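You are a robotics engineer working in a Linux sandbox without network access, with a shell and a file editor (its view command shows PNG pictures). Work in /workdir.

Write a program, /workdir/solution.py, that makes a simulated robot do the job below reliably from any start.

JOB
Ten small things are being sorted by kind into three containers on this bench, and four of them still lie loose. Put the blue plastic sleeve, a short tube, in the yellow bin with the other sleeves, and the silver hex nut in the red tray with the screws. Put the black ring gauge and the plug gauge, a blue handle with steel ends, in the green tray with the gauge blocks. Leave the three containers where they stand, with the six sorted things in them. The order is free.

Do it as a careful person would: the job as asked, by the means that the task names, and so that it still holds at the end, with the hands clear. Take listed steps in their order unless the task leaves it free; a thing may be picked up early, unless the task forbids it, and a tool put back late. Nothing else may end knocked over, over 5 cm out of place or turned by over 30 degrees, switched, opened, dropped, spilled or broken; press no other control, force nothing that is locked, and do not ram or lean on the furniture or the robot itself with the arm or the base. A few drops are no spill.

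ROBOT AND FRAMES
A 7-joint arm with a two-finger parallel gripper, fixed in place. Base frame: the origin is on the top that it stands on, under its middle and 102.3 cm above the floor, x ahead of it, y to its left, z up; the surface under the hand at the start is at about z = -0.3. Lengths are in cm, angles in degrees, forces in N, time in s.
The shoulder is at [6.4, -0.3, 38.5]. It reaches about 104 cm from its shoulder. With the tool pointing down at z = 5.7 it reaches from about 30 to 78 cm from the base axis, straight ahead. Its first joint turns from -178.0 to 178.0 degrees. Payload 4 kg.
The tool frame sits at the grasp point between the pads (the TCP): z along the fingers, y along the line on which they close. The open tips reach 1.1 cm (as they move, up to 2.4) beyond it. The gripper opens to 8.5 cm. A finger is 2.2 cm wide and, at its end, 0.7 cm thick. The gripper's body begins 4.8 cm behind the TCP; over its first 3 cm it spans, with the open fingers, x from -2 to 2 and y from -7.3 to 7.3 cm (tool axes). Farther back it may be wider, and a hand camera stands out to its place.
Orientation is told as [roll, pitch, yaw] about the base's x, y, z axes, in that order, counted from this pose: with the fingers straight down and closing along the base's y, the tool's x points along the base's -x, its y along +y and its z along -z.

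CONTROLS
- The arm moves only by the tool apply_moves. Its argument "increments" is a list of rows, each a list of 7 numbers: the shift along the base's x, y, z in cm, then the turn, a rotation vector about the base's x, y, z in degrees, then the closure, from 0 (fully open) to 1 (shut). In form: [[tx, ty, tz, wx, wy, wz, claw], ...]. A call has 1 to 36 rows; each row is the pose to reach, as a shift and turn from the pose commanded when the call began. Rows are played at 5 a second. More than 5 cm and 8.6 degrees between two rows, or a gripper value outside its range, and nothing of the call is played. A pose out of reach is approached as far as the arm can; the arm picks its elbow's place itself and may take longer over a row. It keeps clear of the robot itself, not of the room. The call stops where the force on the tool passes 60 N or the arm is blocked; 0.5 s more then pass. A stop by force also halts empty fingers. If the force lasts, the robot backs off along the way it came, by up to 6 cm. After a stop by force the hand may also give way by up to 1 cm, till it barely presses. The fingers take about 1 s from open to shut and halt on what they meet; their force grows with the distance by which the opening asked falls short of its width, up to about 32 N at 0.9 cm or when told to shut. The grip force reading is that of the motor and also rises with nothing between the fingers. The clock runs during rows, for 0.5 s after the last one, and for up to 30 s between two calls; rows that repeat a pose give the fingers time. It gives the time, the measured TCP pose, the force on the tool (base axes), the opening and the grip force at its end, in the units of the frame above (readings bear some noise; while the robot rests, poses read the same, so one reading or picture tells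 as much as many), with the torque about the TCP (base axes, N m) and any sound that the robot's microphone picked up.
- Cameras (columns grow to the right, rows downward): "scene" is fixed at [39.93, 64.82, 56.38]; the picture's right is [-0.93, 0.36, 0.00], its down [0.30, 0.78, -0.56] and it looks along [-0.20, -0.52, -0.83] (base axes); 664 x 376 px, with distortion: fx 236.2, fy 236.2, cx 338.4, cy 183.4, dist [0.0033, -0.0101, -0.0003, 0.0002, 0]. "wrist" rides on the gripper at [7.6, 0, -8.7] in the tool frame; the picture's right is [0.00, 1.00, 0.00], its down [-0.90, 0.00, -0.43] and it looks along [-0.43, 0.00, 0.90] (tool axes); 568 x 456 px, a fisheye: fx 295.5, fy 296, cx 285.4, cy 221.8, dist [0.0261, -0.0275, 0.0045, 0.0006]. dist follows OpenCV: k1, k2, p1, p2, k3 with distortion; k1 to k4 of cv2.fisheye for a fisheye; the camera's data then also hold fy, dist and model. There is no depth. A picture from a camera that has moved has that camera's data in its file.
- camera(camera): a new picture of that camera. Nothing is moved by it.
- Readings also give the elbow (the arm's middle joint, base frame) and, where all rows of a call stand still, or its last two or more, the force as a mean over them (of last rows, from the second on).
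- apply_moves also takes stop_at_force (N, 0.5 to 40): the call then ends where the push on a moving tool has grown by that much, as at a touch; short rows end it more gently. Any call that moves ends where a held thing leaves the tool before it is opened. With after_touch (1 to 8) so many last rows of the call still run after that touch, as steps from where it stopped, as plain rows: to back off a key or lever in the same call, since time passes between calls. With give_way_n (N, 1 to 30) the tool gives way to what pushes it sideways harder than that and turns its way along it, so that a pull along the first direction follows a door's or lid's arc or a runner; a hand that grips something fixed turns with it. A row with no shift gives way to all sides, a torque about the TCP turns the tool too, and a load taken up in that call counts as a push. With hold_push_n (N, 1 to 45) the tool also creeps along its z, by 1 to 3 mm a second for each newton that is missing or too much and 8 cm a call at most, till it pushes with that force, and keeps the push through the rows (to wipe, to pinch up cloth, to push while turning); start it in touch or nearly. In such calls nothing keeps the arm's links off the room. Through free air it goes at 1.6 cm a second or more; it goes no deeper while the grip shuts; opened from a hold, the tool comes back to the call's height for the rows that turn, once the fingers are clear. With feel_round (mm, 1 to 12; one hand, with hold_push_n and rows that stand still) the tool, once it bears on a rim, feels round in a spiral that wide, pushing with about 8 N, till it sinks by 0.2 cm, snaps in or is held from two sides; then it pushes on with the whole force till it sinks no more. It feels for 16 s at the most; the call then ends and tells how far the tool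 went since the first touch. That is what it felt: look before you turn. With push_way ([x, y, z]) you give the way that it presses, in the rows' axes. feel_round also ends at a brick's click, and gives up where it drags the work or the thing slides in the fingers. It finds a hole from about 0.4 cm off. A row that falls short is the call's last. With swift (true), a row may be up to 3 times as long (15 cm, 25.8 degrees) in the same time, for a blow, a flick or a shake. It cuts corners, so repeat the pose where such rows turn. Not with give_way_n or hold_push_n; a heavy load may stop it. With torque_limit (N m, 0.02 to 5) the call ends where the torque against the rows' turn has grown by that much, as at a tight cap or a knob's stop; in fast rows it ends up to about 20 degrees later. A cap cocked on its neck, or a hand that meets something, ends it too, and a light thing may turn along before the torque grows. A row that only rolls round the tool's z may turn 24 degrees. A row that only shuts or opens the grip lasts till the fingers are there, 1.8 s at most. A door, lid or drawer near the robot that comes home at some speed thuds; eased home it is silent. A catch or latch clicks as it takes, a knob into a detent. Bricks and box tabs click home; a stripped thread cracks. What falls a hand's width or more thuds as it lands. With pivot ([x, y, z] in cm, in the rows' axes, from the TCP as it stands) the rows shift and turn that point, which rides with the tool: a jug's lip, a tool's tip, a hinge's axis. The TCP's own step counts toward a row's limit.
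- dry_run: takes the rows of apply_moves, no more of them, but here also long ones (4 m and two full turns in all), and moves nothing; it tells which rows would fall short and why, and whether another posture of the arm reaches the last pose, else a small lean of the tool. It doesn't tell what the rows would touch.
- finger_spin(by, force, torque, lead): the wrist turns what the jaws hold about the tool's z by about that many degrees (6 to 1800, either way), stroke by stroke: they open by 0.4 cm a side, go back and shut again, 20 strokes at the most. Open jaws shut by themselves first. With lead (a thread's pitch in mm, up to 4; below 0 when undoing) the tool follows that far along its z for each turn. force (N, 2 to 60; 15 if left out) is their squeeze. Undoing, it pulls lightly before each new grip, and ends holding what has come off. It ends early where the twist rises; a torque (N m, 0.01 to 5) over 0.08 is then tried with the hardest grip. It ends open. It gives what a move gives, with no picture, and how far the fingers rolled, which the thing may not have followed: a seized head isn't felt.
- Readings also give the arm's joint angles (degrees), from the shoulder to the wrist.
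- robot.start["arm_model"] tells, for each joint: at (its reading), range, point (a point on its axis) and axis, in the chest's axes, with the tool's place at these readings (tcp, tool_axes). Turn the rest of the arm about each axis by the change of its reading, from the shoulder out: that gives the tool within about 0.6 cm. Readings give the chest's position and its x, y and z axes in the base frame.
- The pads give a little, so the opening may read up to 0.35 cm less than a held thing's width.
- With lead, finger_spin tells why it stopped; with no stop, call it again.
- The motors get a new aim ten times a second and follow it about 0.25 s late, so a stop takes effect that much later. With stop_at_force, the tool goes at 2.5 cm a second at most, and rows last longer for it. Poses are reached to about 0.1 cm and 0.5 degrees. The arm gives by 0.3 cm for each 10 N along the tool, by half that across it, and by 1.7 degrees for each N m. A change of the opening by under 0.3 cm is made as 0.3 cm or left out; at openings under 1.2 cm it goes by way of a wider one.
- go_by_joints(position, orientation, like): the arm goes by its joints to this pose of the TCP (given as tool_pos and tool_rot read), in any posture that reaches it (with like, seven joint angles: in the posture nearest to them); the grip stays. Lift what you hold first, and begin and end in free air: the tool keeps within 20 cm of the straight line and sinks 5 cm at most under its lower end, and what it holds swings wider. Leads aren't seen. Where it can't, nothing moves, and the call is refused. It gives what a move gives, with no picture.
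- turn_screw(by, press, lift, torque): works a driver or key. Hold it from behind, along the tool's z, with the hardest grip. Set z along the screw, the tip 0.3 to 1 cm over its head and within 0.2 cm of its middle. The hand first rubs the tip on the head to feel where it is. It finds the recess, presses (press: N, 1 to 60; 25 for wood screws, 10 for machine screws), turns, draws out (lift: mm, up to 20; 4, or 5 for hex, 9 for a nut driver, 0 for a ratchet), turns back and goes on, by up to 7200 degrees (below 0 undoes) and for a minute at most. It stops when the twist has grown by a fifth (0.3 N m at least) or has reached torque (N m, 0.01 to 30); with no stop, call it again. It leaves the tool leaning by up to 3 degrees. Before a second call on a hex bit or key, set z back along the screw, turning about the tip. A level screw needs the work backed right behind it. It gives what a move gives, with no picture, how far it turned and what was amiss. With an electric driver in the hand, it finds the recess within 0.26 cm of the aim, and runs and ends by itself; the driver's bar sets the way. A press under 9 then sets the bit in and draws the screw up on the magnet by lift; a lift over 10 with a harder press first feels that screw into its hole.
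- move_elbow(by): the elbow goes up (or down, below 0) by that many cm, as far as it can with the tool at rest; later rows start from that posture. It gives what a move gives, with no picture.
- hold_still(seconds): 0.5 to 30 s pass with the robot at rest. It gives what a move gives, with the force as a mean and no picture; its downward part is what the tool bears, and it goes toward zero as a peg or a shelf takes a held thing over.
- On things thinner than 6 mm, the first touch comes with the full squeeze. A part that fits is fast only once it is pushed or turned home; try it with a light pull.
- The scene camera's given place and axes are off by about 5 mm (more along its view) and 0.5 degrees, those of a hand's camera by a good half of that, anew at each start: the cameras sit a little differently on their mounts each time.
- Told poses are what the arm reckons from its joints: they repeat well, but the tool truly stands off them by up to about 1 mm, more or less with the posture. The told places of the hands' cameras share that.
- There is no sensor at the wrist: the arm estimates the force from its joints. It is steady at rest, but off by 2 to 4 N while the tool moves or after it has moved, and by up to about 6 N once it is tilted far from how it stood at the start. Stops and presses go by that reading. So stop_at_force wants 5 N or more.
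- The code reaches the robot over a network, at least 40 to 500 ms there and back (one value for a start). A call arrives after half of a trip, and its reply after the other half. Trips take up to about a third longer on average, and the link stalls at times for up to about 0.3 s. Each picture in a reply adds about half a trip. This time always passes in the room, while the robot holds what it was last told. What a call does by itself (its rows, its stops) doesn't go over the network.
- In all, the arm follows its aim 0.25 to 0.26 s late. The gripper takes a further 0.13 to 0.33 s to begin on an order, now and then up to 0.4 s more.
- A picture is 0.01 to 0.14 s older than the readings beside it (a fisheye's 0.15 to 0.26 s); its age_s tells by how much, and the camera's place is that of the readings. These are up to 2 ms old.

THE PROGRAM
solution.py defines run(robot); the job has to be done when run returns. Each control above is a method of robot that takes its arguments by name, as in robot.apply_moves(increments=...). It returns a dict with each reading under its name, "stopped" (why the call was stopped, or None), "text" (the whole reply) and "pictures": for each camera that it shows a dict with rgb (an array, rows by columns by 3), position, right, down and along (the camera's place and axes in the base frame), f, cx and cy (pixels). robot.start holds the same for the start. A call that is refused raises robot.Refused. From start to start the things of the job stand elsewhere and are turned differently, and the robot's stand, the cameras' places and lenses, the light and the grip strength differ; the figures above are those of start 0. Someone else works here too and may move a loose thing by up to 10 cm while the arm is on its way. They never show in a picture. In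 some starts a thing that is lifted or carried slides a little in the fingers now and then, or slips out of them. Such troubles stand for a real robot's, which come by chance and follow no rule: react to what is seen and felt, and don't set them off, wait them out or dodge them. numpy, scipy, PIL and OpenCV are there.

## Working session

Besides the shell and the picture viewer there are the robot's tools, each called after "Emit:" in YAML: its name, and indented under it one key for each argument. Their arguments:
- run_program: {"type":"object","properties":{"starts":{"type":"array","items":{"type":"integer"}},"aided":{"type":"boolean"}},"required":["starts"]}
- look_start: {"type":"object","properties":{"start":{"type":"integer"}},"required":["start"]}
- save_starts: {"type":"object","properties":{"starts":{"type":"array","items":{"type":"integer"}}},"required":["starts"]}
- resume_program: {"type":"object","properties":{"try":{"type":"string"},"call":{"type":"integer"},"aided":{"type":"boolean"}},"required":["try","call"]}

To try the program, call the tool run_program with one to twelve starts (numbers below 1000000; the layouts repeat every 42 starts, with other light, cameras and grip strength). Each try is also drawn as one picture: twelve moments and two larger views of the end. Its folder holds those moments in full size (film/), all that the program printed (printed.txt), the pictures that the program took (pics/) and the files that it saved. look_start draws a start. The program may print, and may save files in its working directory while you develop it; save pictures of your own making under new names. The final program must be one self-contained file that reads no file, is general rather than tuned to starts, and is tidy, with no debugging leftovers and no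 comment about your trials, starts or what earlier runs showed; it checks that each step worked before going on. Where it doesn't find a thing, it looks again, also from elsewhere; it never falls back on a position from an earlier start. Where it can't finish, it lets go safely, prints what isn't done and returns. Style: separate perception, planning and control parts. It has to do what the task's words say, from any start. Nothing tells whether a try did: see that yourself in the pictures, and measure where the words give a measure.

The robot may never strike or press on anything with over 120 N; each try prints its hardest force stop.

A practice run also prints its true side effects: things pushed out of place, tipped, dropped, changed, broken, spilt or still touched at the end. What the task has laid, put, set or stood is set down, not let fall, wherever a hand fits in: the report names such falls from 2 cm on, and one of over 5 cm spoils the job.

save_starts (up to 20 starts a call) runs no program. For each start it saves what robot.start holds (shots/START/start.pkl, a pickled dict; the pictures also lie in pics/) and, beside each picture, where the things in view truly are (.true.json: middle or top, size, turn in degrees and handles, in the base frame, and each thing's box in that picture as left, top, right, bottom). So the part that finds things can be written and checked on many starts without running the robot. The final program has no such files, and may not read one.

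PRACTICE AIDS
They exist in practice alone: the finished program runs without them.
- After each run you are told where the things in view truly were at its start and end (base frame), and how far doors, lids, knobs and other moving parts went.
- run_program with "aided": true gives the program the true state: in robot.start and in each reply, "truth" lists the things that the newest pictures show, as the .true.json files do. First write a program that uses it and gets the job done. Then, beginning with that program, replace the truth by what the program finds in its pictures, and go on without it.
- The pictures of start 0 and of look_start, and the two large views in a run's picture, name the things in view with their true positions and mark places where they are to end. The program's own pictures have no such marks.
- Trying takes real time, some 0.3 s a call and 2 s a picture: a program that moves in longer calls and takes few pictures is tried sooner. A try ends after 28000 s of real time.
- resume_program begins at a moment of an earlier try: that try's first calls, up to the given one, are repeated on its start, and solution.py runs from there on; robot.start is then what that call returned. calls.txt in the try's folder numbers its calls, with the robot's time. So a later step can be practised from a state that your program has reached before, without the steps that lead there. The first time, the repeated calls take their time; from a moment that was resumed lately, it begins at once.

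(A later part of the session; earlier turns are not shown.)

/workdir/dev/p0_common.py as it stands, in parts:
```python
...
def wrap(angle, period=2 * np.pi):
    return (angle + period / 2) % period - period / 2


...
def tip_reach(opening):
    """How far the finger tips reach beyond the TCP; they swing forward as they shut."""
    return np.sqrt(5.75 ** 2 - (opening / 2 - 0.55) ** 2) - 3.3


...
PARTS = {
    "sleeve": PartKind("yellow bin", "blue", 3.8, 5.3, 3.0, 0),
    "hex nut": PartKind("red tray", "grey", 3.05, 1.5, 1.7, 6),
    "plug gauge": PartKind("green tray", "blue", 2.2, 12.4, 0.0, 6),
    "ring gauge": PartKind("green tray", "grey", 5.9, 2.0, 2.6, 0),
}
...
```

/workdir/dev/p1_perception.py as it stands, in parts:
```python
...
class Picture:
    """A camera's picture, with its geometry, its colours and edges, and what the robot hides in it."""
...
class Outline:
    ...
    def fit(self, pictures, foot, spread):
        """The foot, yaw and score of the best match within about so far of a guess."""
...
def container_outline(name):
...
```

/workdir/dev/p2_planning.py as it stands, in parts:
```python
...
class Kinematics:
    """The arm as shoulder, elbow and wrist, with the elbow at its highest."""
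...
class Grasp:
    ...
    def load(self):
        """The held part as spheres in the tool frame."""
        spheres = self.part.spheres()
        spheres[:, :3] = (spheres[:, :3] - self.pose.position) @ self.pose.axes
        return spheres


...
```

```bash
cd /workdir && python - <<'E'
import pickle, json, cv2, numpy as np, solution as S
st=pickle.load(open('shots/28/start.pkl','rb'))
K=S.Kinematics(st)
print('shoulder',K.shoulder,'links',K.upper_arm,K.forearm,K.hand,'sum',K.upper_arm+K.forearm+K.hand)
print('tip at 1.4 / 2.6 / 0:',S.tip_reach(1.4),S.tip_reach(2.6),S.tip_reach(0))
print(st['arm_model']['range'])
print(S.PARTS['plug gauge'])
mid=np.array([103.1,31.3,0.5]); d=np.array([np.cos(np.radians(130)),np.sin(np.radians(130)),0])
for s in (-5.6,0,2.4,3.5,4.6,5.6):
    p=mid+s*d; print(s,np.round(p,1),'dist',round(np.linalg.norm(p-K.shoulder),1))
# tray pose by picture in 16869
for n in ('081','089','109','112','131','133','149','151'):
    f=f'runs/040_start16869/pics/{n}_wrist'
    j=json.load(open(f+'.json')); j['rgb']=cv2.imread(f+'.png')[:,:,::-1]
    P=S.Picture(j,np.array([[0,0,-500,1.0]]))
    foot,yaw,score=S.container_outline('green tray').fit([P],np.array([86,25,-0.1]),2.0)
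    print(n,np.round(foot,2),round(np.degrees(S.wrap(yaw,np.pi)),1),round(score,2))
E
```

```text
shoulder [6.00e+00 1.00e-02 3.85e+01] links 42.083465874378746 31.432787022470663 30.95000807754337 sum 104.46626097439278
tip at 1.4 / 2.6 / 0: 2.448043145279966 2.4008771254956898 2.4236352085016737
[[-175.0, 175.0], [-126.0, 126.0], [-175.0, 175.0], [2.0, 145.0], [-175.0, 175.0], [-117.0, 117.0], [-175.0, 175.0]]
PartKind(home='green tray', colour='blue', diameter=2.2, length=12.4, bore=0.0, sides=6)
-5.6 [106.7  27.    0.5] dist 111.0
0 [103.1  31.3   0.5] dist 108.9
2.4 [101.6  33.1   0.5] dist 108.0
3.5 [100.9  34.    0.5] dist 107.7
4.6 [100.1  34.8   0.5] dist 107.3
5.6 [99.5 35.6  0.5] dist 107.0
081 [85.83 25.17 -0.1 ] -1.0 0.46
089 [85.76 26.17 -0.1 ] -1.5 0.43
109 [85.19 24.8  -0.1 ] 1.4 0.39
112 [85.2  25.16 -0.1 ] 0.0 0.26
131 [86.   25.04 -0.1 ] 1.8 0.51
133 [86.67 25.53 -0.1 ] -3.2 0.33
149 [85.26 25.1  -0.1 ] 1.4 0.45
151 [85.3  24.76 -0.1 ] 1.4 0.57
```

```bash
cd /workdir && rm -rf __pycache__ && cmp solution.py dev/cand_037.py && echo unchanged
n=0; s=0; for d in runs/*; do cmp -s $d/solution.py solution.py || continue; n=$((n+1)); if grep -qE "left the tool|didn't come up|left the fingers" $d/printed.txt; then s=$((s+1)); echo -n "${d##*start} "; fi; done; echo; echo "tries $n, with slips $s"
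for d in runs/*; do cmp -s $d/solution.py solution.py && grep -HE "Not done|Warning|Stopping|met something" $d/printed.txt; done
grep -nE "open\(|imread|imwrite|pickle|truth|np\.load|np\.save" solution.py; sed -n 1,19p solution.py
```

```text
unchanged
16833 16838 16840 16844 16847 16848 16849 16850 16852 16853 16855 16859 16861 16862 16864 16865 16866 16867 16868 16871 16872 
tries 42, with slips 21
runs/038_start16852/printed.txt:Not done: the sleeve isn't in the yellow bin.
runs/040_start16870/printed.txt:Not done: the plug gauge isn't in the green tray.
"""Sorts four loose parts into the containers that hold their kind.

Lengths are in cm and angles in radians, in the robot's base frame, unless a
name says otherwise. The file's parts are geometry, the models of the robot and
of the things, perception, planning, control and the job itself.
"""
import contextlib
import functools
import heapq
import itertools
from collections import namedtuple
from dataclasses import dataclass, field, replace

import cv2
import numpy as np
from scipy import ndimage
from scipy.spatial import ConvexHull
from scipy.spatial.transform import Rotation
```

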